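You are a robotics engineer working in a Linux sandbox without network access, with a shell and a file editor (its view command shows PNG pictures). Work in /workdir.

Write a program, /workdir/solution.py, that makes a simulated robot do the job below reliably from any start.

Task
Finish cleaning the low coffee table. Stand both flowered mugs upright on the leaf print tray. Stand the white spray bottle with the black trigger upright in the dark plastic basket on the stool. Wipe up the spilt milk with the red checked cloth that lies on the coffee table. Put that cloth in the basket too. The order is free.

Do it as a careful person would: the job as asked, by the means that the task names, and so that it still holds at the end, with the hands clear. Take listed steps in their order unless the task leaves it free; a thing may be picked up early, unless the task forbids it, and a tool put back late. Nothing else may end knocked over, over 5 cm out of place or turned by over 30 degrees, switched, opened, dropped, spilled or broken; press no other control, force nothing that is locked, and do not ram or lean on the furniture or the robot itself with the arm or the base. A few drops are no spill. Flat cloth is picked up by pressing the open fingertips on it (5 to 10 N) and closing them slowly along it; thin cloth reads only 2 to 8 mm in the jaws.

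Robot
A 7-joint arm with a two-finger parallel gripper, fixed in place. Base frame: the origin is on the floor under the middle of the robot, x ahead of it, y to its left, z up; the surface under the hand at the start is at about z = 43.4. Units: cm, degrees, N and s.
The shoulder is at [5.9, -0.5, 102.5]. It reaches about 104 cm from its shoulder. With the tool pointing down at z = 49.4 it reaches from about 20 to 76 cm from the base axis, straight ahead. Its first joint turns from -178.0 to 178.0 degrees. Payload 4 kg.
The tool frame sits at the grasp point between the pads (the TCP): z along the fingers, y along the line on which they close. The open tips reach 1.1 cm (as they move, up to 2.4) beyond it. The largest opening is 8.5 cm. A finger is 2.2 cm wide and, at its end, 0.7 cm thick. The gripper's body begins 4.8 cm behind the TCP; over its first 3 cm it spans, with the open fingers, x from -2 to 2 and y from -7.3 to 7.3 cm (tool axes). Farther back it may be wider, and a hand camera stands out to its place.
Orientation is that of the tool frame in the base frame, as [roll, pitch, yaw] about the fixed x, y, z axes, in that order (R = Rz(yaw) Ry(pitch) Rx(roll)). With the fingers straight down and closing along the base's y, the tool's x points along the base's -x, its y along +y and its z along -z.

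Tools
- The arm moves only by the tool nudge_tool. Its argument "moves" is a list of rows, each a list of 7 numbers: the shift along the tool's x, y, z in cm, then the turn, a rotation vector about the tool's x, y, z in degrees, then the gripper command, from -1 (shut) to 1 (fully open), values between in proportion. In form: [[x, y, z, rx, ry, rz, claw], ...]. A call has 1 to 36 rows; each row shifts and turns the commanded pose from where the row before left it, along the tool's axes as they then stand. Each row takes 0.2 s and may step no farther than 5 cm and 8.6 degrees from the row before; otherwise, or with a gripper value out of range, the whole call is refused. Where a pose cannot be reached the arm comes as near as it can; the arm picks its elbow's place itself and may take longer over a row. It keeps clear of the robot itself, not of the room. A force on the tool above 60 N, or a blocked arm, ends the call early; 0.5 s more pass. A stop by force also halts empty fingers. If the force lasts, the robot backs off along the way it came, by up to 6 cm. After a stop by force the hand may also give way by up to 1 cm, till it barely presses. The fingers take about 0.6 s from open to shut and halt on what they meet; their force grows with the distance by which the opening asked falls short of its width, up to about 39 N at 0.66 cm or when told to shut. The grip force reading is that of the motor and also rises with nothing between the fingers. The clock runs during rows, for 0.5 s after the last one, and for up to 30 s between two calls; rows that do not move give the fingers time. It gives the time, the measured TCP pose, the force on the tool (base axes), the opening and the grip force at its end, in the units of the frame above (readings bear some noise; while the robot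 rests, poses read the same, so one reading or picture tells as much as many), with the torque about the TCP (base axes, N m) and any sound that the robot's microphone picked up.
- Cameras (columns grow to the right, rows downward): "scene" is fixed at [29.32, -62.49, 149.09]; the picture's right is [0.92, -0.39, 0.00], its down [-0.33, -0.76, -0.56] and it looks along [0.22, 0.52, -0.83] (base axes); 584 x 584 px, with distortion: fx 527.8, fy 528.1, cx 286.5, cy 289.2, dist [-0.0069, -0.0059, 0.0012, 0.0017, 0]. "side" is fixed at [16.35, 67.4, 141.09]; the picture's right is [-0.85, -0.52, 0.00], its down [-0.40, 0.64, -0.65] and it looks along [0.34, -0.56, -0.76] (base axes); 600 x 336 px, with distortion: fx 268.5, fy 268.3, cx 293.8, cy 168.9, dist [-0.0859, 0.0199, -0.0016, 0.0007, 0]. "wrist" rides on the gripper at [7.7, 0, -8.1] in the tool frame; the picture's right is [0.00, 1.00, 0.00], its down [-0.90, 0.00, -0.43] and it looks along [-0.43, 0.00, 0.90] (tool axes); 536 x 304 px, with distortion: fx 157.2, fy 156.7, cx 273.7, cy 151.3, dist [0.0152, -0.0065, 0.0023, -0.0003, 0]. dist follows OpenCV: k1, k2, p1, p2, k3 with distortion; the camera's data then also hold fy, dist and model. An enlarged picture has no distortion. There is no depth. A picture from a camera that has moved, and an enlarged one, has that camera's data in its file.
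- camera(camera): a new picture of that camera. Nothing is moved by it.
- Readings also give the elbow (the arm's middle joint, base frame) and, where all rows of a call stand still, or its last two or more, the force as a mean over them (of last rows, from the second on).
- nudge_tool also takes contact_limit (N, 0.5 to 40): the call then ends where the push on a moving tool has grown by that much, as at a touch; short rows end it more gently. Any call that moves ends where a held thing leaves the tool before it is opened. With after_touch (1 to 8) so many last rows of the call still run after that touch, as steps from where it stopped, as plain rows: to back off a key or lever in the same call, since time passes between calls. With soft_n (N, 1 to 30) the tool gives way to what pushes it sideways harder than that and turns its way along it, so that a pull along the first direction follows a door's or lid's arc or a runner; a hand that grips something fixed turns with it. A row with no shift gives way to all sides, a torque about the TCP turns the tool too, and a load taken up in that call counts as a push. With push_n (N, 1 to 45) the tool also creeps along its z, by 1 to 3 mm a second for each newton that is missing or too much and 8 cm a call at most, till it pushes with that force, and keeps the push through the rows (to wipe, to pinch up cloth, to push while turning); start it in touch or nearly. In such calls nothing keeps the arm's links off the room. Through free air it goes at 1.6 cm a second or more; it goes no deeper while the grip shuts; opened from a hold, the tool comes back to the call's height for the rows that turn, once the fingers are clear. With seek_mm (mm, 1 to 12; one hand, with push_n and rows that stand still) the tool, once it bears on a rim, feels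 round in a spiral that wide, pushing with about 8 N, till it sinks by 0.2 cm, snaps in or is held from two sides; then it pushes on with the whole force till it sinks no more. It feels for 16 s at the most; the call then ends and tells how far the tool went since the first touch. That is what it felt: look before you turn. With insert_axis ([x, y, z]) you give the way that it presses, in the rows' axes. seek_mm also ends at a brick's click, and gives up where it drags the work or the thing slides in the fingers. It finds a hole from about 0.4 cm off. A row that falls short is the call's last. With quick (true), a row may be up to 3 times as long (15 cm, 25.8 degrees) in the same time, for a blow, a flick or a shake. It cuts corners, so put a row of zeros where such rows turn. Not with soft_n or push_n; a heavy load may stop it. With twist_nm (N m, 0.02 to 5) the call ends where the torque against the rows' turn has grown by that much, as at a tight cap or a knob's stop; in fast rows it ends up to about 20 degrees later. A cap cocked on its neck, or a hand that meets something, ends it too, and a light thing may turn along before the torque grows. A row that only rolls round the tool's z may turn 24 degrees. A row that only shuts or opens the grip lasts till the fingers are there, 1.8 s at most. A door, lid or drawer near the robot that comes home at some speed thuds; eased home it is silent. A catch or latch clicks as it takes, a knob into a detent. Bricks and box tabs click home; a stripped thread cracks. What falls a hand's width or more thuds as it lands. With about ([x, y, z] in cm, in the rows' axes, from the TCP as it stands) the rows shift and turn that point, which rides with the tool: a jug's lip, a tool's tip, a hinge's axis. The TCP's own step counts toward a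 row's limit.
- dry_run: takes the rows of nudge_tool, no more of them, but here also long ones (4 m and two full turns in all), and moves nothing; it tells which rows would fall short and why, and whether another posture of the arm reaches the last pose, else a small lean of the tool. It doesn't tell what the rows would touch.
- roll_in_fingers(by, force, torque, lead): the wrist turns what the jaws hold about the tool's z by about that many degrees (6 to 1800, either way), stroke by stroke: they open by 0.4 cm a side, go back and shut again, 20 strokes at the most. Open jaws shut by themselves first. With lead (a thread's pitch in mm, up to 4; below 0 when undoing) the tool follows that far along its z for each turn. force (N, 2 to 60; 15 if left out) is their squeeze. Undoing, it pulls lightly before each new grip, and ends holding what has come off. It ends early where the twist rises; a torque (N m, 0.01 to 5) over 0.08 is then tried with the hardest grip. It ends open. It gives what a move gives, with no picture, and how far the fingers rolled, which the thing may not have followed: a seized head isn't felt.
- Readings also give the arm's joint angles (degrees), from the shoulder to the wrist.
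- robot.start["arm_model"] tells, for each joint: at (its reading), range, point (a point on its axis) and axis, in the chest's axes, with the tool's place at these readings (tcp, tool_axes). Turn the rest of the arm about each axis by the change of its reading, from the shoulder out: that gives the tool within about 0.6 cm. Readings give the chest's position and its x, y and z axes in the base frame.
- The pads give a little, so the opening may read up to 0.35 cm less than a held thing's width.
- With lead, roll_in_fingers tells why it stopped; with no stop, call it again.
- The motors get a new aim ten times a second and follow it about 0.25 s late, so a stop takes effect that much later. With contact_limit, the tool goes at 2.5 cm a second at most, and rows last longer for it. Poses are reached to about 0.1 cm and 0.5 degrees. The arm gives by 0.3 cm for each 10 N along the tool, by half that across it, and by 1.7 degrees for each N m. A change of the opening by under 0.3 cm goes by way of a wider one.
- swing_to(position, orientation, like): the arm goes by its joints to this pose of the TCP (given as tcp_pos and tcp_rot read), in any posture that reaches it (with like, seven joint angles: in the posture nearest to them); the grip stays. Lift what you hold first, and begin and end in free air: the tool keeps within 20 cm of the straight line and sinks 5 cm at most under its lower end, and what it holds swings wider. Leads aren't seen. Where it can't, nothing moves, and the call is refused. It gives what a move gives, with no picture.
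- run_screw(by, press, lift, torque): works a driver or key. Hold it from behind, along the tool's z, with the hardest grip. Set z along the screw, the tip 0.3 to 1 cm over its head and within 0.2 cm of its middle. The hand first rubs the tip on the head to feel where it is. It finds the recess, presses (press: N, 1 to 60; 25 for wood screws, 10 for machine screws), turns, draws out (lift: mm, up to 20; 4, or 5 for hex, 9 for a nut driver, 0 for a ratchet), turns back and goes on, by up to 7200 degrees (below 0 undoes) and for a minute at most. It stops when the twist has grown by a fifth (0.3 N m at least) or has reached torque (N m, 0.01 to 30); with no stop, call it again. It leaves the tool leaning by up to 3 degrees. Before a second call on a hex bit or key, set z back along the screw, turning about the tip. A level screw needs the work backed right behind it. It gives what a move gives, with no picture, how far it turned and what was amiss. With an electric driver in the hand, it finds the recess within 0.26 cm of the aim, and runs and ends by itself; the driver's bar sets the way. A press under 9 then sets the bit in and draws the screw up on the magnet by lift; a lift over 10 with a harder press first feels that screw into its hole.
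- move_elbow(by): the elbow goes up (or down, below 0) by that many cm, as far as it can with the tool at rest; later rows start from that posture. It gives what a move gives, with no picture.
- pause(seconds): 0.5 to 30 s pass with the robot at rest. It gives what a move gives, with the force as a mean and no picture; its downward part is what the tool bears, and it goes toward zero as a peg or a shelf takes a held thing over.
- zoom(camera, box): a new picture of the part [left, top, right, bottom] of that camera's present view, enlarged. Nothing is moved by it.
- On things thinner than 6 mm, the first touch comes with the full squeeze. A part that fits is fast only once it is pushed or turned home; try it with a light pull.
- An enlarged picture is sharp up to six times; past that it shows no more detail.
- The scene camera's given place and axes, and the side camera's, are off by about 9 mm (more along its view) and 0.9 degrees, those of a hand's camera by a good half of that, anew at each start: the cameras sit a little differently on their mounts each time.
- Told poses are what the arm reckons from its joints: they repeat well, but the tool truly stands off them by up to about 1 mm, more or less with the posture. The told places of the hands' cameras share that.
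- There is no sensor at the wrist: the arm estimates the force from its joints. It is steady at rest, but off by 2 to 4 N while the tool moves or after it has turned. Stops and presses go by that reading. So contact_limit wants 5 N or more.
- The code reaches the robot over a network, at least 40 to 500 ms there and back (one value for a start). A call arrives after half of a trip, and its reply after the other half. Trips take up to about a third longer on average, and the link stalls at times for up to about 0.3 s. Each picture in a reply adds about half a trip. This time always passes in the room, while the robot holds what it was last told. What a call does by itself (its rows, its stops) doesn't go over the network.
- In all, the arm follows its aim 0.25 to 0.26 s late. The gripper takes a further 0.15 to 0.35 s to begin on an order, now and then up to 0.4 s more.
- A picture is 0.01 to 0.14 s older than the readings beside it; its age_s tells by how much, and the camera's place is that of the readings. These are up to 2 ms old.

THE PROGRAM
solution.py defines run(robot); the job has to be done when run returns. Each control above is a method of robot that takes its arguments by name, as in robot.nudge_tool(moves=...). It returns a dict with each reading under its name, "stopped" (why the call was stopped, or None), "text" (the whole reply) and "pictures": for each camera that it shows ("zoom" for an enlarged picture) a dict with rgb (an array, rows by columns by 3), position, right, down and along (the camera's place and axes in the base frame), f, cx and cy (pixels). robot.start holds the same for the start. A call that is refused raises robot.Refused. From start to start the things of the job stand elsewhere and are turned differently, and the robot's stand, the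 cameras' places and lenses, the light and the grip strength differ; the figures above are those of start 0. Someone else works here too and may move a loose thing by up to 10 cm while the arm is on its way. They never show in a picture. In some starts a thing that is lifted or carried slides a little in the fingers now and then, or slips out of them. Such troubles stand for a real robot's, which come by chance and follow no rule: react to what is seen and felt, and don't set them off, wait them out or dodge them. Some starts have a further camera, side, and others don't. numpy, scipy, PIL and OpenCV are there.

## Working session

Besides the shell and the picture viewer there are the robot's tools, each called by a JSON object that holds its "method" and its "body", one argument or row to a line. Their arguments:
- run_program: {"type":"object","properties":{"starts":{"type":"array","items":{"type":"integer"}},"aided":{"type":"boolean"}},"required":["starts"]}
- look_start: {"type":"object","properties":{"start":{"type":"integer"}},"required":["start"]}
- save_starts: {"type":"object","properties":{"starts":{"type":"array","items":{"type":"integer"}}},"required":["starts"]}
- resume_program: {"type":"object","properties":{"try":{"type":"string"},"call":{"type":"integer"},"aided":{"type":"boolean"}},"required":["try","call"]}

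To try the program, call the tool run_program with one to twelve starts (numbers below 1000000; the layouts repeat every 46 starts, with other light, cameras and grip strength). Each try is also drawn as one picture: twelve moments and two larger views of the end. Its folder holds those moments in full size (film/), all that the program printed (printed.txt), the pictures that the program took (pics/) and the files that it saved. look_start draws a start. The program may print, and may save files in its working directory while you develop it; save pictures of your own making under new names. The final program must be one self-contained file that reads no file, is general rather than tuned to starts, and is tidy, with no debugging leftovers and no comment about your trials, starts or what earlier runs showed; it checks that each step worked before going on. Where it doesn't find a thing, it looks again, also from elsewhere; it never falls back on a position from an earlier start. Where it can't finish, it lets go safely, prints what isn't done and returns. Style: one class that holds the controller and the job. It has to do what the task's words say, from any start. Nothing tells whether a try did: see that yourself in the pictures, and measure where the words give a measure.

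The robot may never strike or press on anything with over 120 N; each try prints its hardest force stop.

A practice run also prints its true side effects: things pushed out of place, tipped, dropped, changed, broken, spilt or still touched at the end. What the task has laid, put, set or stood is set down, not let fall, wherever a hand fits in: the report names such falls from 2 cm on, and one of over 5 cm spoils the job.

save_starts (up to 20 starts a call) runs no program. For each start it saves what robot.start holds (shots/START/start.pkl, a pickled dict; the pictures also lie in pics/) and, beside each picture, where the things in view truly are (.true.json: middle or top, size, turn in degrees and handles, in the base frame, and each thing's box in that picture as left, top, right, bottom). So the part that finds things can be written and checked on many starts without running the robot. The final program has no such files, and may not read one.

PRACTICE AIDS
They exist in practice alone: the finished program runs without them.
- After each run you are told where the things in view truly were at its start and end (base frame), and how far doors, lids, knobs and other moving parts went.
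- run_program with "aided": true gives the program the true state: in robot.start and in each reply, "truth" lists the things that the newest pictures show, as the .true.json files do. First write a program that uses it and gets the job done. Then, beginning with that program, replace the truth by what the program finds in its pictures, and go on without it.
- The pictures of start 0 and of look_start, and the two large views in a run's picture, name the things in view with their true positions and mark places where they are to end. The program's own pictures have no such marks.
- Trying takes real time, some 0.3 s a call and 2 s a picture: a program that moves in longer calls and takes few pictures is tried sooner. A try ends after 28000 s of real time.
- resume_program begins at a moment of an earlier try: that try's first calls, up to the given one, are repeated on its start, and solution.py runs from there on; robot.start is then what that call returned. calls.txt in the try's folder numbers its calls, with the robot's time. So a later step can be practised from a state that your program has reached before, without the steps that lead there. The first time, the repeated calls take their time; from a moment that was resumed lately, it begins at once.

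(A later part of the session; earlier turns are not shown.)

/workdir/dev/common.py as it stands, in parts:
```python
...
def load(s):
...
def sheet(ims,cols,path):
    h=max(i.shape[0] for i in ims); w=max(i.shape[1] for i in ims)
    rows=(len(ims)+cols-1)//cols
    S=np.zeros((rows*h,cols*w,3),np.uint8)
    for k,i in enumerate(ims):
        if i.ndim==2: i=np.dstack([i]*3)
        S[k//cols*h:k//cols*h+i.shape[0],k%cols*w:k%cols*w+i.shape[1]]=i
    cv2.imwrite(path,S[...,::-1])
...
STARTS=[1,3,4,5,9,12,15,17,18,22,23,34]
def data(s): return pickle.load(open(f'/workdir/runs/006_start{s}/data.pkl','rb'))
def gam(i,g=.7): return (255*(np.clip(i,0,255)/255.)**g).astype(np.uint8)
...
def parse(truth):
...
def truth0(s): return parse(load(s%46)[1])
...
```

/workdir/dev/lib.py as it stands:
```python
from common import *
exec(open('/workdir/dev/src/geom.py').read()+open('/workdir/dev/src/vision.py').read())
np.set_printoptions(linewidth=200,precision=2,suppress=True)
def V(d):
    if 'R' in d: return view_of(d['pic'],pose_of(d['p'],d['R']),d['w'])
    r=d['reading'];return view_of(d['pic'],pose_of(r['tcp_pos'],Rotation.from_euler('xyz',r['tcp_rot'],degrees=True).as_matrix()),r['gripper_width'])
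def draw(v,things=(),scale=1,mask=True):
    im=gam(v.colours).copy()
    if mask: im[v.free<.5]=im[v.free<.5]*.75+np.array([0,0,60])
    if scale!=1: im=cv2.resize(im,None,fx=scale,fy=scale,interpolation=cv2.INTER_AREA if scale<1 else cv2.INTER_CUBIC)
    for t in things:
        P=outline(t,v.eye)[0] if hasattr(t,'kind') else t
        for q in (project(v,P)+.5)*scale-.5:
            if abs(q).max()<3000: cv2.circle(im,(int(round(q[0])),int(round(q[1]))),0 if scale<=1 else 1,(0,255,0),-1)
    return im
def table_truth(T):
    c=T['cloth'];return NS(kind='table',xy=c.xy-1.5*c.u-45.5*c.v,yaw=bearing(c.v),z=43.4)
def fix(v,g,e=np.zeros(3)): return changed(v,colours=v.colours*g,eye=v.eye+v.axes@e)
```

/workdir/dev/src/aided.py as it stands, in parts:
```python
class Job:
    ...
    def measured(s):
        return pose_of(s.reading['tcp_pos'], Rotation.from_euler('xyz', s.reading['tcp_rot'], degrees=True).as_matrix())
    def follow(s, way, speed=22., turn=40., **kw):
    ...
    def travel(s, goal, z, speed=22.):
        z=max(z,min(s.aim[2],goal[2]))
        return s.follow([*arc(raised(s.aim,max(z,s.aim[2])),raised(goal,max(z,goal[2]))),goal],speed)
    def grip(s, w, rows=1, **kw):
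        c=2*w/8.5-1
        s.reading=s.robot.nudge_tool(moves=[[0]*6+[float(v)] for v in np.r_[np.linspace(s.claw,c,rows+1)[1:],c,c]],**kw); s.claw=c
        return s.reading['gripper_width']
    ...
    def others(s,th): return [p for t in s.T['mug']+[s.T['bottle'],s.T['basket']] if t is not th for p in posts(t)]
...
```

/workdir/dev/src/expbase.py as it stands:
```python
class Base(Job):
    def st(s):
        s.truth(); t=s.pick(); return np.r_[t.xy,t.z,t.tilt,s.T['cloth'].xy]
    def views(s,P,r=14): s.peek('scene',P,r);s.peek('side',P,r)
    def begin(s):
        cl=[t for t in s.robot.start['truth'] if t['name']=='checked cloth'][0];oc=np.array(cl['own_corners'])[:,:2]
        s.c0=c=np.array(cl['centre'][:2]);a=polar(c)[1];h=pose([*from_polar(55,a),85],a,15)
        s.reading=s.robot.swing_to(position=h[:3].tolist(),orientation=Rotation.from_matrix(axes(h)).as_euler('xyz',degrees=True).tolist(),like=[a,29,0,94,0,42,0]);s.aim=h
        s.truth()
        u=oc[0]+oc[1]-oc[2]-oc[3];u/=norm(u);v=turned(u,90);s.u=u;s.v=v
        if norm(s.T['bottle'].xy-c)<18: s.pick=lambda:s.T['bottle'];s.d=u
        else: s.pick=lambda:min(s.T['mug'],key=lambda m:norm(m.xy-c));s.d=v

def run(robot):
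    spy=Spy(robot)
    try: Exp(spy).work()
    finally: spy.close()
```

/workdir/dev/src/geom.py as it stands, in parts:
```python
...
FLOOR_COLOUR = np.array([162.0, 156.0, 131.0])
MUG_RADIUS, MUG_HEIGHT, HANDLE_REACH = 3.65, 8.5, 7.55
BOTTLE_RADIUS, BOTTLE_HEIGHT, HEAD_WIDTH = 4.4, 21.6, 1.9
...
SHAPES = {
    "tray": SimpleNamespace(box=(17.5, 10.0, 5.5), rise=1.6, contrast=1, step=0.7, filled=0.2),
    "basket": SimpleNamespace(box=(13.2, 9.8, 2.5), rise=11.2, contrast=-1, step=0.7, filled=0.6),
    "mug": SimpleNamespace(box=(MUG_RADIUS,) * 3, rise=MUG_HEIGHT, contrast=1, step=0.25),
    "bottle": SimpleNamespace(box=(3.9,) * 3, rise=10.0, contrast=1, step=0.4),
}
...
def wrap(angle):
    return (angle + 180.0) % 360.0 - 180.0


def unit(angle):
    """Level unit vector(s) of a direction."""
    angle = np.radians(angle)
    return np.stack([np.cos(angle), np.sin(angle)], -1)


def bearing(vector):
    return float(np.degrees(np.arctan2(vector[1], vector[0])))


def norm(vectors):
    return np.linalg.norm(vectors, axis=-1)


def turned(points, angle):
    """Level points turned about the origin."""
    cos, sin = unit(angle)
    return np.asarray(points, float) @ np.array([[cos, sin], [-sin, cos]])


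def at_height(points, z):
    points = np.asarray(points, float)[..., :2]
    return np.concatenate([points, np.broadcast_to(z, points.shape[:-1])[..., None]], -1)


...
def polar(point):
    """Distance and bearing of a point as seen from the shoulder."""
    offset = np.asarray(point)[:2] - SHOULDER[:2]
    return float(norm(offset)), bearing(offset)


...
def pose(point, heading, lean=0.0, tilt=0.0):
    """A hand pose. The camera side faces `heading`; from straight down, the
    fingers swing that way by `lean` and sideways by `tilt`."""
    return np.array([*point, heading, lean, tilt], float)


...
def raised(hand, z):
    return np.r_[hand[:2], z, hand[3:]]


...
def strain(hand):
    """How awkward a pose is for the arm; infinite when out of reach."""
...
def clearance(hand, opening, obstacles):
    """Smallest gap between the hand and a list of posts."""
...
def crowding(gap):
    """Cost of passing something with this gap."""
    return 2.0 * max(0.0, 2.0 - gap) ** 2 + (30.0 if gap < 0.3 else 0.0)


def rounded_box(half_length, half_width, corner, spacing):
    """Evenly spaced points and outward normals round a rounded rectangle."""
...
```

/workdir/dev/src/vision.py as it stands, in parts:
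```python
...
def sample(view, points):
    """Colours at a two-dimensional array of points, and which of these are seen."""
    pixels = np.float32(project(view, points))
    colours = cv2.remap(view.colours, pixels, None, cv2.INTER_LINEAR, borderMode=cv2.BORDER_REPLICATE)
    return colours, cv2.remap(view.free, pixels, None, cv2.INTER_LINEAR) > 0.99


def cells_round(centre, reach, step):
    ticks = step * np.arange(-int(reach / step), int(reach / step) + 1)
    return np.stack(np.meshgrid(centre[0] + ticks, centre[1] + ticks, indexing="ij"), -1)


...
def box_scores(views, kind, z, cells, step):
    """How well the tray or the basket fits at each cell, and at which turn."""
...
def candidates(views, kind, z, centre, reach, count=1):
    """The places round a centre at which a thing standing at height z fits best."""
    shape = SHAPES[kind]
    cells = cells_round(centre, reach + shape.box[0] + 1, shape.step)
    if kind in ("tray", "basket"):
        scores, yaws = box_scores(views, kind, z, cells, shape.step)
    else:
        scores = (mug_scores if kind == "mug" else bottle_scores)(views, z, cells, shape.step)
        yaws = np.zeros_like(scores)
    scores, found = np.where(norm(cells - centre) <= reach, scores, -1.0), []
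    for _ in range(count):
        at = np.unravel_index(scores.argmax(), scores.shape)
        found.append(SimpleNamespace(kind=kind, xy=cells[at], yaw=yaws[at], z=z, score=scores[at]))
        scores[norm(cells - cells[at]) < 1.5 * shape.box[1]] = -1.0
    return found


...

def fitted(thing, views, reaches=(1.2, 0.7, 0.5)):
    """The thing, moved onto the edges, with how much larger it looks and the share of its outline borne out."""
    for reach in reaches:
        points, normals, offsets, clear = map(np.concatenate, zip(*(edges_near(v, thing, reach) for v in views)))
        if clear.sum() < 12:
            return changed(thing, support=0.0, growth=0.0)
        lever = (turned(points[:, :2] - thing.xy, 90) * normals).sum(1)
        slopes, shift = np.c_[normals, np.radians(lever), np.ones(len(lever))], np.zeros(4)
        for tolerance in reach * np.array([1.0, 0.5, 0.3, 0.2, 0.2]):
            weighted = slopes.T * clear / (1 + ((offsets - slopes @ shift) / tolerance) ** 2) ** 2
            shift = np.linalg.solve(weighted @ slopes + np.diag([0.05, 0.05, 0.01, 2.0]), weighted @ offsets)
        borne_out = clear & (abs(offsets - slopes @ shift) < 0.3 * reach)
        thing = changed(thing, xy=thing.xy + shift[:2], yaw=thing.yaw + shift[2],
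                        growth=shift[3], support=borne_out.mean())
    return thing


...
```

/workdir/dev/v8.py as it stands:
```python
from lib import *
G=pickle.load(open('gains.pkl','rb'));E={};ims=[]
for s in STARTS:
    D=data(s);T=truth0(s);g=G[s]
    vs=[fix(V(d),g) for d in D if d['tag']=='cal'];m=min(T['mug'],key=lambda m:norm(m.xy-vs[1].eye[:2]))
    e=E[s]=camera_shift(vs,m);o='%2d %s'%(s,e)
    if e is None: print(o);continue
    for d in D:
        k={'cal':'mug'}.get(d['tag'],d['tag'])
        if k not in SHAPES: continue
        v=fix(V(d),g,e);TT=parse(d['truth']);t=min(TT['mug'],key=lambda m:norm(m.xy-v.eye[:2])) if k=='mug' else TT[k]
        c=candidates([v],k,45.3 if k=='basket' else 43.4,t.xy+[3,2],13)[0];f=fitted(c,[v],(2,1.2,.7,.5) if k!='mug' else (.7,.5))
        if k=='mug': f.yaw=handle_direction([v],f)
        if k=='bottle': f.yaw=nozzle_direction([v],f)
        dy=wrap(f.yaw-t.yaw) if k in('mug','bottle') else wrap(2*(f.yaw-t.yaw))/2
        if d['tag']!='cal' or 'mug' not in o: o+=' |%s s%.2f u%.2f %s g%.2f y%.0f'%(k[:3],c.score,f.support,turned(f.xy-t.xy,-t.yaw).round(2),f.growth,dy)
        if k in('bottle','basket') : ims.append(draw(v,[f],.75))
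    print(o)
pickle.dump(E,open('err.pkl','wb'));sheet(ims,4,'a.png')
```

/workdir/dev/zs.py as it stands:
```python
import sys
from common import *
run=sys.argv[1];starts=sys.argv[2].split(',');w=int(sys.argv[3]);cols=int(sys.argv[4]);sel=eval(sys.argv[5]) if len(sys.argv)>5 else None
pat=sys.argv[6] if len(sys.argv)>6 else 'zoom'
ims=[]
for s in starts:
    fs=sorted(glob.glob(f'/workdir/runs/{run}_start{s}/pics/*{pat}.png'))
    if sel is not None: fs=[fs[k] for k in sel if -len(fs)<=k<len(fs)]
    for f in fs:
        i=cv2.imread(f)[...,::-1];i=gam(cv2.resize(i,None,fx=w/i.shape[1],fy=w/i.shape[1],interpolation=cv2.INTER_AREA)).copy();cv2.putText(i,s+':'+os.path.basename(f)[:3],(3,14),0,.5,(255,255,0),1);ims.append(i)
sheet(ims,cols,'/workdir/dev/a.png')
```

View /workdir/dev/a.png

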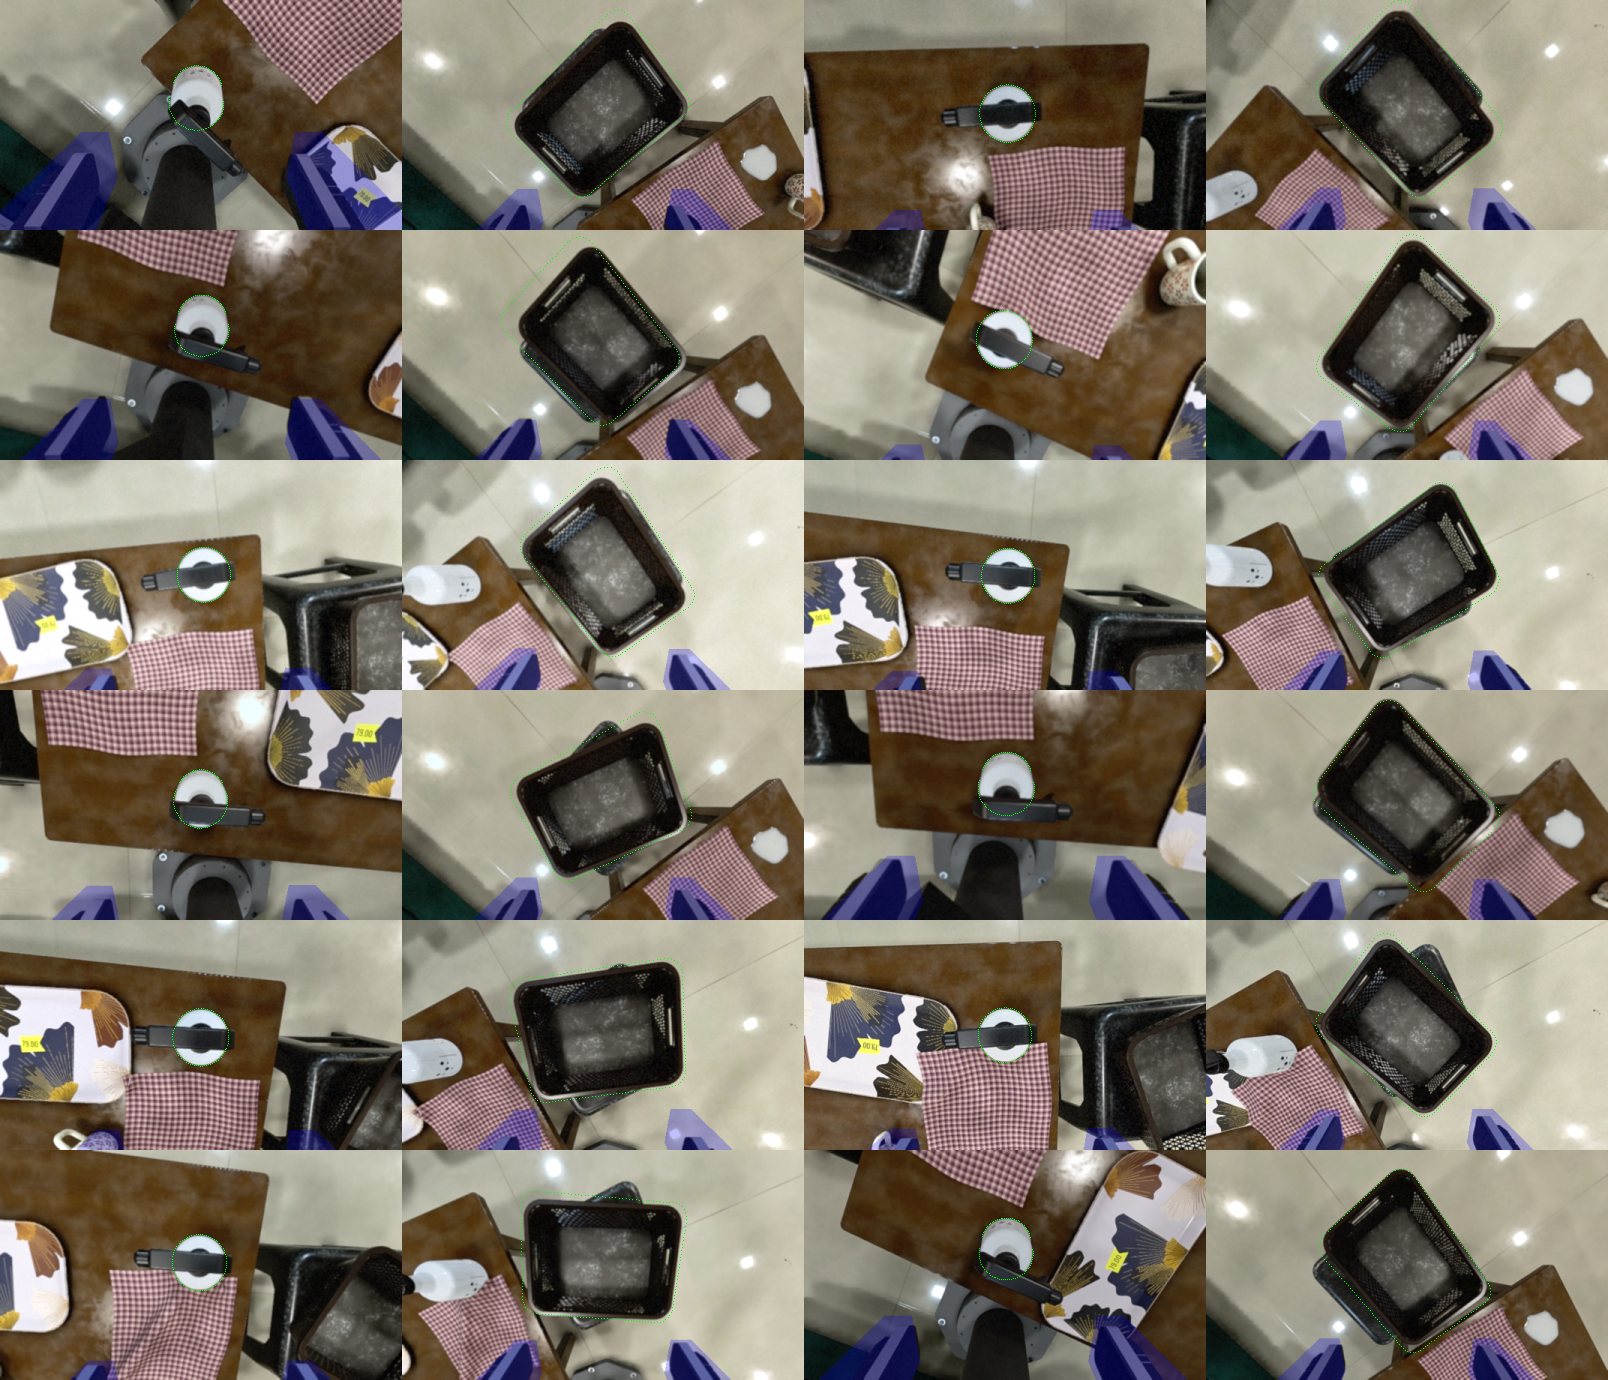

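```bash
cd /workdir/dev; sed -i 's/MUG_RADIUS, MUG_HEIGHT, HANDLE_REACH = 3.65/MUG_RADIUS, MUG_HEIGHT, HANDLE_REACH = 3.78/' src/geom.py; python3 v8.py | cut -c1-26 | tr '\n' ' '; cat > v9.py <<'E'
from lib import *
G=pickle.load(open('gains.pkl','rb'));E=pickle.load(open('err.pkl','rb'));ims=[]
for k,R in(('basket',16),('tray',20)):
    acc=[]
    for s in STARTS:
        d=[d for d in data(s) if d['tag']==k][0];v=fix(V(d),G[s],E[s]);t=parse(d['truth'])[k]
        c=cells_round([0,0],R,R/380);z=56.5 if k=='basket' else 45
        acc.append(sample(v,at_height(t.xy+turned(c,t.yaw),z))[0])
    im=gam(np.median(acc,0),.5).copy()
    for p in rounded_box(*SHAPES[k].box,.5)[0]: cv2.circle(im,(int(round(p[1]*380/R+380)),int(round(p[0]*380/R+380))),1,(0,255,0),-1)
    for a in range(-R,R+1):
        for q in((380,int(380+a*380/R)),(int(380+a*380/R),380)): cv2.circle(im,q,2,(255,0,0) if a%5==0 else (255,255,0),-1)
    ims.append(im)
sheet(ims,2,'a.png')
E
python3 v9.py
```

```text
 1 [ 0.53 -0.41 -0.03] |mu  3 [-0.14 -0.1   1.27] |mu  4 [ 0.02  0.48 -0.22] |mu  5 [0.29 0.06 1.19] |mug s  9 [-0.37 -0.07 -0.3 ] |mu 12 [-0.47  0.05 -0.03] |mu 15 [ 0.03 -0.26 -0.14] |mu 17 [-0.01  0.46  1.17] |mu 18 [ 0.16 -0.61  1.7 ] |mu 22 [ 0.01  0.12 -0.27] |mu 23 [0.27 0.34 0.29] |mug s 34 [-0.18  0.01 -0.57] |mu 
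```

View /workdir/dev/a.png

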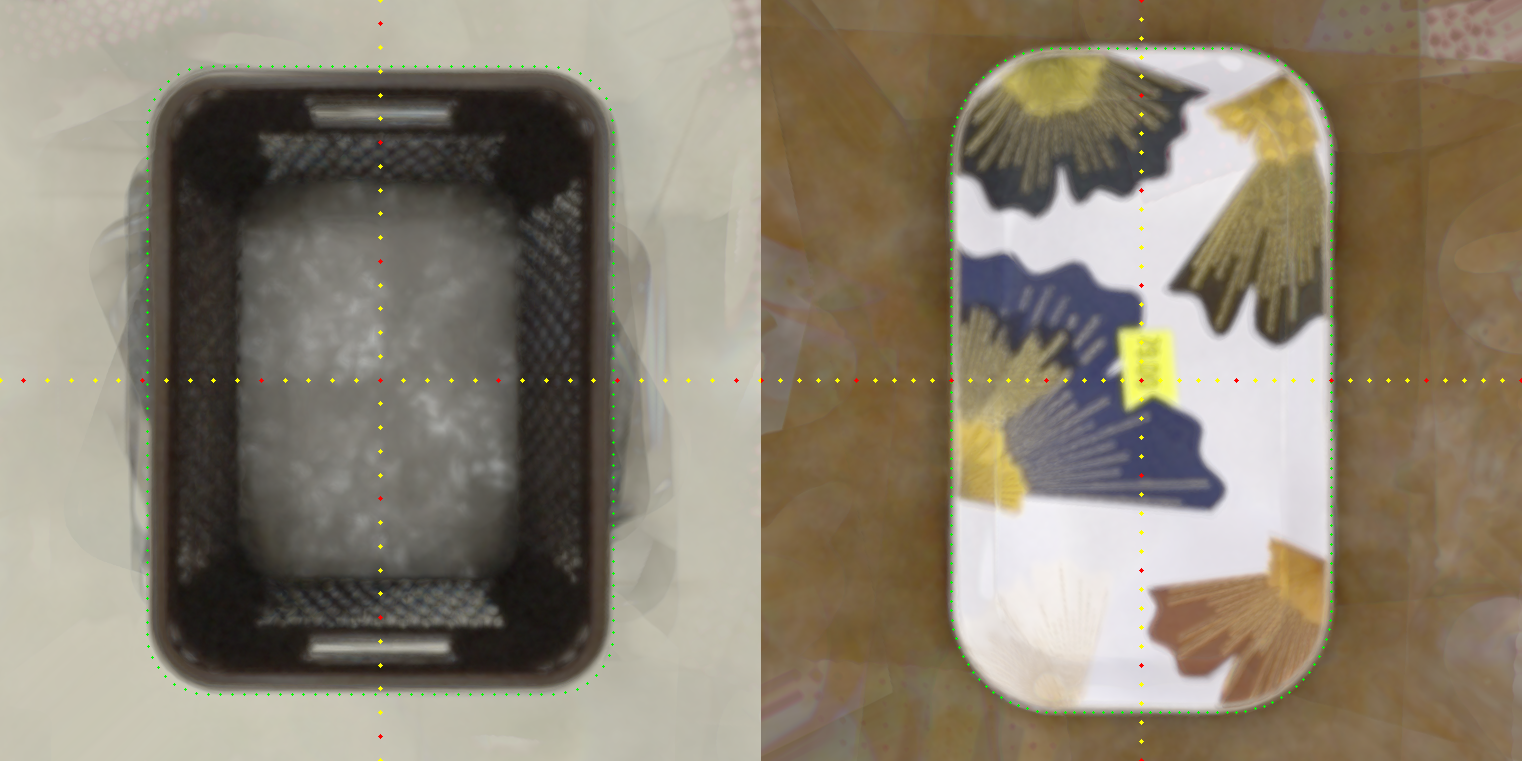

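```bash
cd /workdir/dev; sed -i 's/box=(13.2, 9.8, 2.5)/box=(13.0, 9.6, 3.2)/' src/geom.py
python3 - <<'E'
p='src/vision.py';s=open(p).read()
s=s.replace('''    cells = cells_round(centre, reach + shape.box[0] + 1, shape.step)
    if kind in ("tray", "basket"):
        scores, yaws = box_scores(views, kind, z, cells, shape.step)
    else:
        scores = (mug_scores if kind == "mug" else bottle_scores)(views, z, cells, shape.step)''','''    step = shape.step * (1.0 if reach > 30 else 0.5)
    cells = cells_round(centre, reach + shape.box[0] + 1, step)
    if kind in ("tray", "basket"):
        scores, yaws = box_scores(views, kind, z, cells, step)
    else:
        scores = (mug_scores if kind == "mug" else bottle_scores)(views, z, cells, step)''')
s=s.replace('reaches=(1.2, 0.7, 0.5)','reaches=(0.9, 0.6, 0.5)')
open(p,'w').write(s)
E
sed -i "s/f=fitted(c,\[v\],(2,1.2,.7,.5) if k!='mug' else (.7,.5))/f=fitted(c,[v],(2,1.2,.7,.5)) if k=='bottle' else fitted(c,[v])/; s/(k\[:3\],c.score,/(k[:3]+' c%.1f'%norm(c.xy-t.xy),c.score,/" v8.py; python3 v8.py | cut -c68-
```

```text
|mug c0.2 s0.98 u1.00 [ 0.13 -0.03] g0.01 y1 |tra c0.3 s0.69 u0.92 [-0.05  0.03] g-0.03 y-1 |bot c0.7 s0.76 u0.70 [-0.19 -0.1 ] g0.04 y-2 |bas c0.6 s0.79 u0.83 [ 0.07 -0.84] g0.12 y-1
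 |mug c0.1 s0.97 u1.00 [ 0.17 -0.01] g0.02 y0 |tra c0.3 s0.65 u0.75 [-0.12 -0.1 ] g0.03 y0 |bot c0.4 s0.29 u0.79 [ 0.03 -0.12] g0.02 y0 |bas c0.7 s0.80 u0.72 [-0.07  0.77] g-0.02 y0
0 |mug c0.0 s0.94 u0.91 [ 0.13 -0.08] g0.01 y0 |tra c0.2 s0.69 u0.92 [0.   0.04] g-0.04 y-0 |bot c0.7 s0.70 u0.62 [-0.1   0.26] g0.03 y-2 |bas c0.6 s0.68 u0.83 [ 0.38 -0.34] g-0.33 y0
ug c0.3 s0.83 u0.88 [0.12 0.03] g0.02 y1 |tra c0.6 s0.70 u0.80 [-0.06  0.18] g-0.01 y-0 |bot c0.7 s0.37 u0.77 [-0.13  0.08] g0.03 y-1 |bas c0.3 s0.76 u0.92 [ 0.13 -0.05] g-0.00 y0
mug c0.2 s0.66 u1.00 [0.17 0.08] g0.01 y-1 |tra c0.2 s0.68 u0.89 [-0.02 -0.22] g-0.03 y-0 |bot c0.0 s0.38 u0.79 [-0.17 -0.12] g0.02 y-1 |bas c0.5 s0.71 u0.72 [ 0.16 -0.88] g0.00 y1
 |mug c0.0 s0.82 u0.89 [ 0.04 -0.04] g0.01 y1 |tra c0.2 s0.73 u0.92 [-0.14  0.01] g-0.03 y-1 |bot c0.3 s0.37 u0.83 [-0.07 -0.  ] g0.00 y-1 |bas c0.5 s0.77 u0.78 [-0.36 -0.37] g-0.29 y-1
-1 |mug c0.0 s0.82 u0.86 [-0.07 -0.08] g0.01 y1 |tra c0.3 s0.71 u0.92 [-0.18 -0.03] g-0.03 y-0 |bot c0.6 s0.57 u0.74 [-0.09  0.  ] g0.04 y-1 |bas c0.6 s0.76 u0.50 [ 0.08 -0.48] g-0.06 y2
mug c0.2 s0.89 u0.91 [ 0.01 -0.05] g0.01 y0 |tra c0.2 s0.65 u0.74 [0.03 0.09] g0.02 y-0 |bot c0.8 s0.70 u0.63 [-0.01  0.24] g0.03 y-2 |bas c0.6 s0.63 u0.80 [ 0.42 -0.3 ] g-0.31 y-1
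mug c0.0 s0.87 u0.89 [0.02 0.05] g0.02 y1 |tra c0.3 s0.70 u0.89 [-0.16  0.04] g0.00 y-0 |bot c0.3 s0.33 u0.79 [ 0.09 -0.06] g-0.00 y0 |bas c0.5 s0.80 u0.74 [0.24 0.41] g-0.25 y-1
 |mug c0.3 s0.74 u0.93 [0.11 0.12] g-0.00 y1 |tra c0.2 s0.57 u0.80 [ 0.12 -0.06] g-0.05 y0 |bot c0.4 s0.28 u0.73 [-0.07  0.01] g-0.02 y1 |bas c0.5 s0.76 u0.94 [-0.   -0.08] g0.11 y0
ug c0.2 s0.83 u0.86 [0.11 0.1 ] g0.00 y0 |tra c0.3 s0.68 u0.91 [-0.05  0.05] g-0.05 y1 |bot c0.2 s0.36 u0.77 [ 0.04 -0.09] g-0.01 y0 |bas c0.5 s0.74 u0.74 [-0.11  0.13] g0.01 y-0
1 |mug c0.1 s0.87 u0.89 [ 0.11 -0.15] g0.00 y-1 |tra c0.2 s0.78 u0.97 [0.05 0.1 ] g-0.03 y-0 |bot c0.7 s0.70 u0.65 [-0.13 -0.03] g0.02 y-2 |bas c0.6 s0.72 u0.88 [-0.44  0.24] g-0.28 y-0
```

```bash
cd /workdir/dev
cat src/exp9.py; python3 - <<'E'
from lib import *
for s in range(36):
    T=truth0(s);c=T['cloth'];o=''
    for m in T['mug']+[T['bottle']]:
        d=m.xy-c.xy;uv=np.array([d@c.u,d@c.v]);h=uv+7.5*unit(m.yaw-bearing(c.u))
        if abs(uv).max()<18.5 or (m.kind=='mug' and abs(h).max()<14.5): o+=' %s uv %s yaw %.0f tip %s r %.0f'%(m.kind,uv.round(1),wrap(m.yaw-bearing(c.u)),h.round(1),polar(m.xy)[0])
    if o: print(s,o)
E
```

```text
class Exp(Base):
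    def work(s):
        s.begin();s.pick=lambda:min(s.T['mug'],key=lambda m:norm(m.xy-s.c0));th=s.pick();d=s.v;A=s.st();O=[];R=3.65;L=12;Z=11
        def log():
            x=s.st();O.append((x-A)[[0,1,3]].round(1).tolist());s.robot.zoom(camera='wrist',box=[214,90,334,200])
        if unit(th.yaw)@d>.7: d=unit(th.yaw);R=6.8;L=10;Z=6
        hd=bearing(-d)
        def tip(a,z,lean=0,ext=2.3):
            h=pose([*(th.xy+a*d),43.4+z],hd,lean);h[:3]-=ext*axes(h)[:,2];return h
        s.claw=0.4;s.travel(tip(R+L+1,11),72);s.follow([tip(R+L+1,3)],8);s.follow([tip(R+L+1,-.6)],2,contact_limit=7)
        w=s.grip(0,10,push_n=8);s.aim=s.measured()
        a=R+np.sqrt((L+1)**2-(Z-1.5)**2)
        s.follow([tip(R+L,4),tip(a,Z)],4);log()
        for k in range(8):
            g=tip(a+1.6*(k+1),Z+(.4*k if R<5 else 0));s.follow([g],.12);s.aim=g;log()
        s.views(np.r_[s.pick().xy,49],12)
        print(w,d.round(1),O)
0  mug uv [ -0.9 -17. ] yaw 101 tip [-2.4 -9.6] r 55
3  mug uv [  3.3 -15.3] yaw -175 tip [ -4.1 -16. ] r 45
5  mug uv [  3.7 -19.1] yaw 69 tip [  6.4 -12.1] r 53 bottle uv [-16.4   4.5] yaw -90 tip [-16.3  -3. ] r 35
9  mug uv [ 10.4 -18.4] yaw -171 tip [  3.  -19.6] r 44
10  mug uv [  6.6 -19.5] yaw 96 tip [  5.9 -12. ] r 46
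13  bottle uv [-13.4   4.5] yaw -89 tip [-13.2  -3. ] r 70
16  mug uv [  4.1 -17.8] yaw -164 tip [ -3.1 -19.8] r 49
18  mug uv [  3.1 -17.2] yaw -126 tip [ -1.3 -23.2] r 58
20  mug uv [  9.2 -14.5] yaw -147 tip [  2.9 -18.6] r 43
22  bottle uv [-14.6   4.3] yaw -88 tip [-14.4  -3.2] r 78
23  mug uv [ 15.6 -15.2] yaw 113 tip [12.7 -8.2] r 50 bottle uv [-14.5   4.4] yaw -85 tip [-13.9  -3.1] r 70
24  mug uv [ 10.8 -15.6] yaw 22 tip [ 17.7 -12.8] r 53
26  bottle uv [-14.7   4.7] yaw -89 tip [-14.6  -2.8] r 59
31  mug uv [  7.6 -16.4] yaw -144 tip [  1.6 -20.9] r 59 bottle uv [-15.9   4.6] yaw -90 tip [-15.9  -2.9] r 44
32  mug uv [ 14.2 -20.3] yaw 88 tip [ 14.4 -12.8] r 52 bottle uv [-16.2   4.3] yaw -89 tip [-16.   -3.2] r 73
```

```bash
cd /workdir/dev; cat > src/exp10.py <<'E'
class Exp(Base):
    def work(s):
        s.begin();s.pick=lambda:min(s.T['mug'],key=lambda m:norm(m.xy-s.c0));th=s.pick();u,v=s.u,s.v;A=s.st();O=[]
        mu=(th.xy-s.c0)@u;handle=unit(th.yaw)@v>.7
        side=1 if mu<4 else -1
        pu=np.clip(mu+side*11,-11.8,11.8);P=s.c0+pu*u-10.3*v
        obs=s.others(None)
        h=min((pose([*P,45],polar(P)[1]+t,l) for t in range(-120,121,10) for l in(0,)),key=lambda h:strain(h)*.3+crowding(clearance(h,4.5,obs)))
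        s.claw=0.;s.travel(raised(h,58),72);s.follow([raised(h,48)],8);s.follow([raised(h,44.6)],2,contact_limit=7)
        w=s.grip(0,10,push_n=8);s.aim=s.measured()
        if handle: entry=np.r_[th.xy+5.8*unit(th.yaw),46.]
        else: entry=np.r_[th.xy+3.3*unit(bearing(v*.75+side*u*.66)),44.]
        L=norm(P-entry[:2]);d=(P-entry[:2])/L
        def at(a,z=0):
            q=entry+L*np.r_[np.cos(np.radians(a))*d,np.sin(np.radians(a))]+[0,0,2+z];return np.r_[q,h[3:]]
        def log(pic=True):
            x=s.st();O.append((x-A)[[0,1,2,3]].round(1).tolist())
            if pic: s.views(np.r_[th.xy,53],11)
            return x[3]
        s.follow([at(20,.5),at(40,1),at(60,2),at(80,3)],4);log()
        for z in (5,7,9,11,13,16,20,25):
            s.follow([at(95,z)],2)
            if log(z in(7,11,16,25))>25: break
        s.views(np.r_[th.xy,53],14)
        print(w,round(L,1),O)
E
cat src/geom.py src/devlog.py src/aided.py src/expbase.py src/exp10.py > ../solution.py
```

```text
(no output)
```

{"method": "run_program", "body": {
  "starts": [3,20,24,0,10],
  "aided": true
}}

```text
start 3: the program ran to its end; ended at 33 s after 19 calls; force stops 0; side effects: mug tipped; cloth is still touched; cloth was laid on the spill, not wiped over it; picture: runs/017_start3/film.png
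truly, at the start (base frame, cm): flowered mug middle [55.1, 11.0, 47.7], turned 150.0 degrees; leaf print tray top [81.2, -18.0, 43.7], turned 128.0 degrees; flowered mug middle [40.5, -31.9, 47.7], turned -42.0 degrees; spray bottle middle [50.4, -51.4, 52.0], turned -135.0 degrees; plastic basket top [7.0, -70.1, 45.3], turned 42.0 degrees; checked cloth middle [30.1, -43.5, 43.6], its own corners [[30.9, -24.7, 43.5], [11.7, -42.3, 43.5], [29.7, -61.5, 43.5], [48.1, -43.3, 43.5]], 100% lying open; plastic basket middle [7.0, -70.1, 50.7], turned 42.0 degrees; black spray nozzle middle [54.6, -47.2, 64.0], turned to 90.0 degrees (shut 0.0, open 90.0); black spray trigger middle [53.8, -48.0, 60.6], turned to -0.0 degrees (shut 0.0, open 22.0)
truly, at the end (base frame, cm): flowered mug middle [55.1, 11.0, 47.7], turned 150.0 degrees; leaf print tray top [81.2, -18.0, 43.7], turned 128.0 degrees; flowered mug middle [42.3, -31.5, 46.0], turned -92.0 degrees; spray bottle middle [50.4, -51.4, 52.0], turned -135.0 degrees; plastic basket top [7.0, -70.1, 45.3], turned 42.0 degrees; checked cloth middle [33.2, -39.4, 46.8], its own corners [[38.0, -29.3, 57.3], [20.7, -32.6, 43.5], [29.0, -55.4, 43.5], [49.7, -39.6, 43.5]], 70% lying open; plastic basket middle [7.0, -70.1, 50.7], turned 42.0 degrees; black spray trigger middle [53.8, -48.0, 60.6], turned to -0.0 degrees (shut 0.0, open 22.0); black spray nozzle middle [54.6, -47.2, 64.0], turned to 90.0 degrees (shut 0.0, open 90.0); spray head middle [51.0, -50.9, 54.6], turned -135.0 degrees
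truly, parts that move: black spray nozzle turns from 0 (shut) to 90 (open) degrees: 90 at the start, 90 to 90 on the way, 90 at the end; black spray trigger turns from 0 (shut) to 22 (open) degrees: -0 at the start, -0 to -0 on the way, -0 at the end
0.29 6.8 [[-0.0, 0.1, -0.3, 3.0], [1.1, 0.5, -1.3, 16.0], [3.3, 1.0, -3.4, 86.0]]

start 20: the program ran to its end; ended at 33 s after 15 calls; force stops 0; side effects: mug tipped; cloth is still touched; picture: runs/017_start20/film.png
truly, at the start (base frame, cm): flowered mug middle [56.2, 55.4, 47.7], turned -133.0 degrees; leaf print tray top [74.0, 31.5, 43.7], turned -90.0 degrees; flowered mug middle [49.9, 10.9, 47.7], turned 31.0 degrees; spray bottle middle [77.0, 1.5, 52.0], turned -90.0 degrees; plastic basket top [57.8, -41.6, 45.3], turned -178.0 degrees; checked cloth middle [57.0, -4.9, 43.5], its own corners [[43.9, 8.7, 43.8], [43.3, -17.3, 43.5], [69.5, -18.1, 43.5], [69.9, 8.0, 43.5]], 100% lying open; plastic basket middle [57.8, -41.6, 50.7], turned -178.0 degrees
truly, at the end (base frame, cm): flowered mug middle [56.2, 55.4, 47.7], turned -133.0 degrees; leaf print tray top [74.0, 31.5, 43.7], turned -90.0 degrees; flowered mug middle [49.0, 9.8, 46.8], turned -24.0 degrees; spray bottle middle [77.0, 1.5, 52.0], turned -90.0 degrees; plastic basket top [57.8, -41.6, 45.3], turned -178.0 degrees; checked cloth middle [50.6, 3.9, 48.7], its own corners [[42.2, 8.4, 46.3], [45.5, -11.4, 43.5], [66.0, 5.1, 43.5], [48.2, 10.8, 51.2]], 55% lying open; plastic basket middle [57.8, -41.6, 50.7], turned -178.0 degrees; black spray trigger middle [77.0, 6.3, 60.6], turned to -0.0 degrees (shut 0.0, open 22.0); black spray nozzle middle [77.0, 7.4, 64.0], turned to 90.0 degrees (shut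 0.0, open 90.0); spray head middle [77.0, 2.3, 54.6], turned -90.0 degrees; leaf print tray middle [74.0, 31.5, 44.2], turned -90.0 degrees
truly, parts that move: black spray nozzle turns from 0 (shut) to 90 (open) degrees: 90 at the start, 90 to 90 on the way, 90 at the end; black spray trigger turns from 0 (shut) to 22 (open) degrees: -0 at the start, -0 to -0 on the way, -0 at the end
0.33 9.0 [[-0.6, 3.6, -2.1, 53.0], [-0.9, 0.7, -1.0, 88.0]]

start 24: the program ran to its end; ended at 33 s after 15 calls; force stops 0; side effects: mug tipped; cloth is still touched; picture: runs/017_start24/film.png
truly, at the start (base frame, cm): flowered mug middle [58.1, 41.7, 47.7], turned 123.0 degrees; leaf print tray top [78.4, 37.4, 43.7], turned -83.0 degrees; flowered mug middle [49.9, 25.4, 47.7], turned -160.0 degrees; spray bottle middle [84.9, 5.0, 52.0], turned -90.0 degrees; plastic basket top [70.0, -22.7, 45.3], turned 3.0 degrees; checked cloth middle [62.0, 10.1, 43.6], its own corners [[48.8, 23.5, 44.9], [48.2, -2.1, 43.5], [74.4, -2.8, 43.5], [74.4, 22.5, 45.8]], 100% lying open; plastic basket middle [70.0, -22.7, 50.7], turned 3.0 degrees; black spray nozzle middle [84.9, 10.9, 64.0], turned to 90.0 degrees (shut 0.0, open 90.0); spray head middle [84.9, 5.8, 54.6], turned -90.0 degrees; black spray trigger middle [84.9, 9.8, 60.6], turned to -0.0 degrees (shut 0.0, open 22.0)
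truly, at the end (base frame, cm): flowered mug middle [58.1, 41.7, 47.7], turned 123.0 degrees; leaf print tray top [78.4, 37.4, 43.7], turned -83.0 degrees; flowered mug middle [47.2, 25.9, 46.1], turned -119.0 degrees; spray bottle middle [84.9, 5.0, 52.0], turned -90.0 degrees; plastic basket top [70.0, -22.7, 45.3], turned 3.0 degrees; checked cloth middle [54.6, 19.8, 49.2], its own corners [[48.7, 23.3, 46.8], [47.4, 7.1, 43.5], [68.9, 19.3, 43.5], [50.5, 24.6, 52.0]], 52% lying open; plastic basket middle [70.0, -22.7, 50.7], turned 3.0 degrees; leaf print tray middle [78.4, 37.4, 44.2], turned -83.0 degrees; black spray nozzle middle [84.9, 10.9, 64.0], turned to 90.0 degrees (shut 0.0, open 90.0); black spray trigger middle [84.9, 9.8, 60.6], turned to -0.0 degrees (shut 0.0, open 22.0); spray head middle [84.9, 5.8, 54.6], turned -90.0 degrees
truly, parts that move: black spray nozzle turns from 0 (shut) to 90 (open) degrees: 90 at the start, 90 to 90 on the way, 90 at the end; black spray trigger turns from 0 (shut) to 22 (open) degrees: -0 at the start, -0 to -0 on the way, -0 at the end
0.49 9.3 [[-5.1, 3.1, -3.3, 85.0], [-3.6, 1.5, -3.2, 86.0]]

start 0: the program ran to its end; ended at 36 s after 15 calls; force stops 0; side effects: mug tipped; cloth is still touched; cloth was laid on the spill, not wiped over it; picture: runs/017_start0/film.png
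truly, at the start (base frame, cm): flowered mug middle [43.1, 44.7, 47.7], turned -122.0 degrees; leaf print tray top [67.6, 40.9, 43.7], turned 75.0 degrees; flowered mug middle [59.5, 10.6, 47.7], turned -82.0 degrees; spray bottle middle [77.0, -1.7, 52.0], turned -90.0 degrees; plastic basket top [61.4, -43.3, 45.3], turned 81.0 degrees; checked cloth middle [57.4, -4.4, 43.7], its own corners [[44.9, 9.5, 43.5], [43.6, -16.2, 43.5], [69.6, -17.7, 43.5], [69.0, 8.3, 43.5]], 98% lying open; plastic basket middle [61.4, -43.3, 50.7], turned 81.0 degrees; black spray nozzle middle [77.0, 4.2, 64.0], turned to 90.0 degrees (shut 0.0, open 90.0); spray head middle [77.0, -0.9, 54.6], turned -90.0 degrees; black spray trigger middle [77.0, 3.1, 60.6], turned to -0.0 degrees (shut 0.0, open 22.0)
truly, at the end (base frame, cm): flowered mug middle [43.1, 44.7, 47.7], turned -122.0 degrees; leaf print tray top [67.6, 40.9, 43.7], turned 75.0 degrees; flowered mug middle [62.8, 10.2, 49.2], turned -51.0 degrees; spray bottle middle [77.0, -1.7, 52.0], turned -90.0 degrees; plastic basket top [61.4, -43.3, 45.3], turned 81.0 degrees; checked cloth middle [62.3, 2.6, 50.2], its own corners [[58.2, 9.2, 62.4], [57.4, 7.8, 43.5], [63.8, -10.9, 43.6], [66.5, 11.1, 44.5]], 40% lying open; plastic basket middle [61.4, -43.3, 50.7], turned 81.0 degrees; black spray nozzle middle [77.0, 4.2, 64.0], turned to 90.0 degrees (shut 0.0, open 90.0); black spray trigger middle [77.0, 3.1, 60.6], turned to -0.0 degrees (shut 0.0, open 22.0); spray head middle [77.0, -0.9, 54.6], turned -90.0 degrees; leaf print tray middle [67.6, 40.9, 44.2], turned 75.0 degrees
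truly, parts that move: black spray nozzle turns from 0 (shut) to 90 (open) degrees: 90 at the start, 90 to 90 on the way, 90 at the end; black spray trigger turns from 0 (shut) to 22 (open) degrees: -0 at the start, -0 to -0 on the way, -0 at the end
0.19 12.2 [[-0.1, 2.1, -1.1, 36.0], [2.4, -0.9, -1.5, 74.0]]

start 10: the program ran to its end; ended at 60 s after 37 calls; force stops 0; side effects: cloth is still touched; picture: runs/017_start10/film.png
truly, at the start (base frame, cm): flowered mug middle [37.2, 56.3, 47.7], turned -126.0 degrees; leaf print tray top [70.1, 48.6, 43.7], turned 151.0 degrees; flowered mug middle [50.3, 12.5, 47.7], turned -84.0 degrees; spray bottle middle [77.0, 2.9, 52.0], turned -90.0 degrees; plastic basket top [59.2, -39.4, 45.3], turned 178.0 degrees; checked cloth middle [56.8, -5.0, 43.5], its own corners [[43.2, 8.2, 43.5], [43.6, -17.7, 43.5], [69.8, -17.5, 43.5], [68.9, 8.3, 43.5]], 100% lying open; plastic basket middle [59.2, -39.4, 50.7], turned 178.0 degrees
truly, at the end (base frame, cm): flowered mug middle [37.2, 56.3, 47.7], turned -126.0 degrees; leaf print tray top [70.1, 48.6, 43.7], turned 151.0 degrees; flowered mug middle [50.3, 12.5, 47.7], turned -84.0 degrees; spray bottle middle [77.0, 2.9, 52.0], turned -90.0 degrees; plastic basket top [59.2, -39.4, 45.3], turned 178.0 degrees; checked cloth middle [49.1, 8.4, 70.3], its own corners [[51.6, 11.5, 67.8], [46.8, 4.3, 55.5], [49.8, 12.5, 59.1], [51.9, 13.8, 78.4]], 17% lying open; plastic basket middle [59.2, -39.4, 50.7], turned 178.0 degrees; black spray nozzle middle [77.0, 8.8, 64.0], turned to 90.0 degrees (shut 0.0, open 90.0); spray head middle [77.0, 3.7, 54.6], turned -90.0 degrees; black spray trigger middle [77.0, 7.7, 60.6], turned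 to -0.0 degrees (shut 0.0, open 22.0)
truly, parts that move: black spray nozzle turns from 0 (shut) to 90 (open) degrees: 90 at the start, 90 to 90 on the way, 90 at the end; black spray trigger turns from 0 (shut) to 22 (open) degrees: -0 at the start, -0 to -0 on the way, -0 at the end
0.23 11.0 [[0.0, 0.0, 0.0, 0.0], [0.0, 0.0, 0.0, 0.0], [0.0, 0.0, 0.0, 0.0], [0.0, 0.0, 0.0, 0.0], [0.0, 0.0, 0.0, 0.0], [0.0, 0.0, 0.0, 0.0], [0.0, 0.0, 0.0, 0.0], [0.0, 0.0, 0.0, 0.0], [0.0, 0.0, 0.0, 0.0]]
```

```bash
cd /workdir/dev; python3 zs.py 017 3,20,24,0 536 3 "[0,1,2,3,4,5]"; python3 -c "
import cv2;i=cv2.imread('a.png');print(i.shape);cv2.imwrite('a.png',i[:1836])"
```

```text
(3216, 1608, 3)
```

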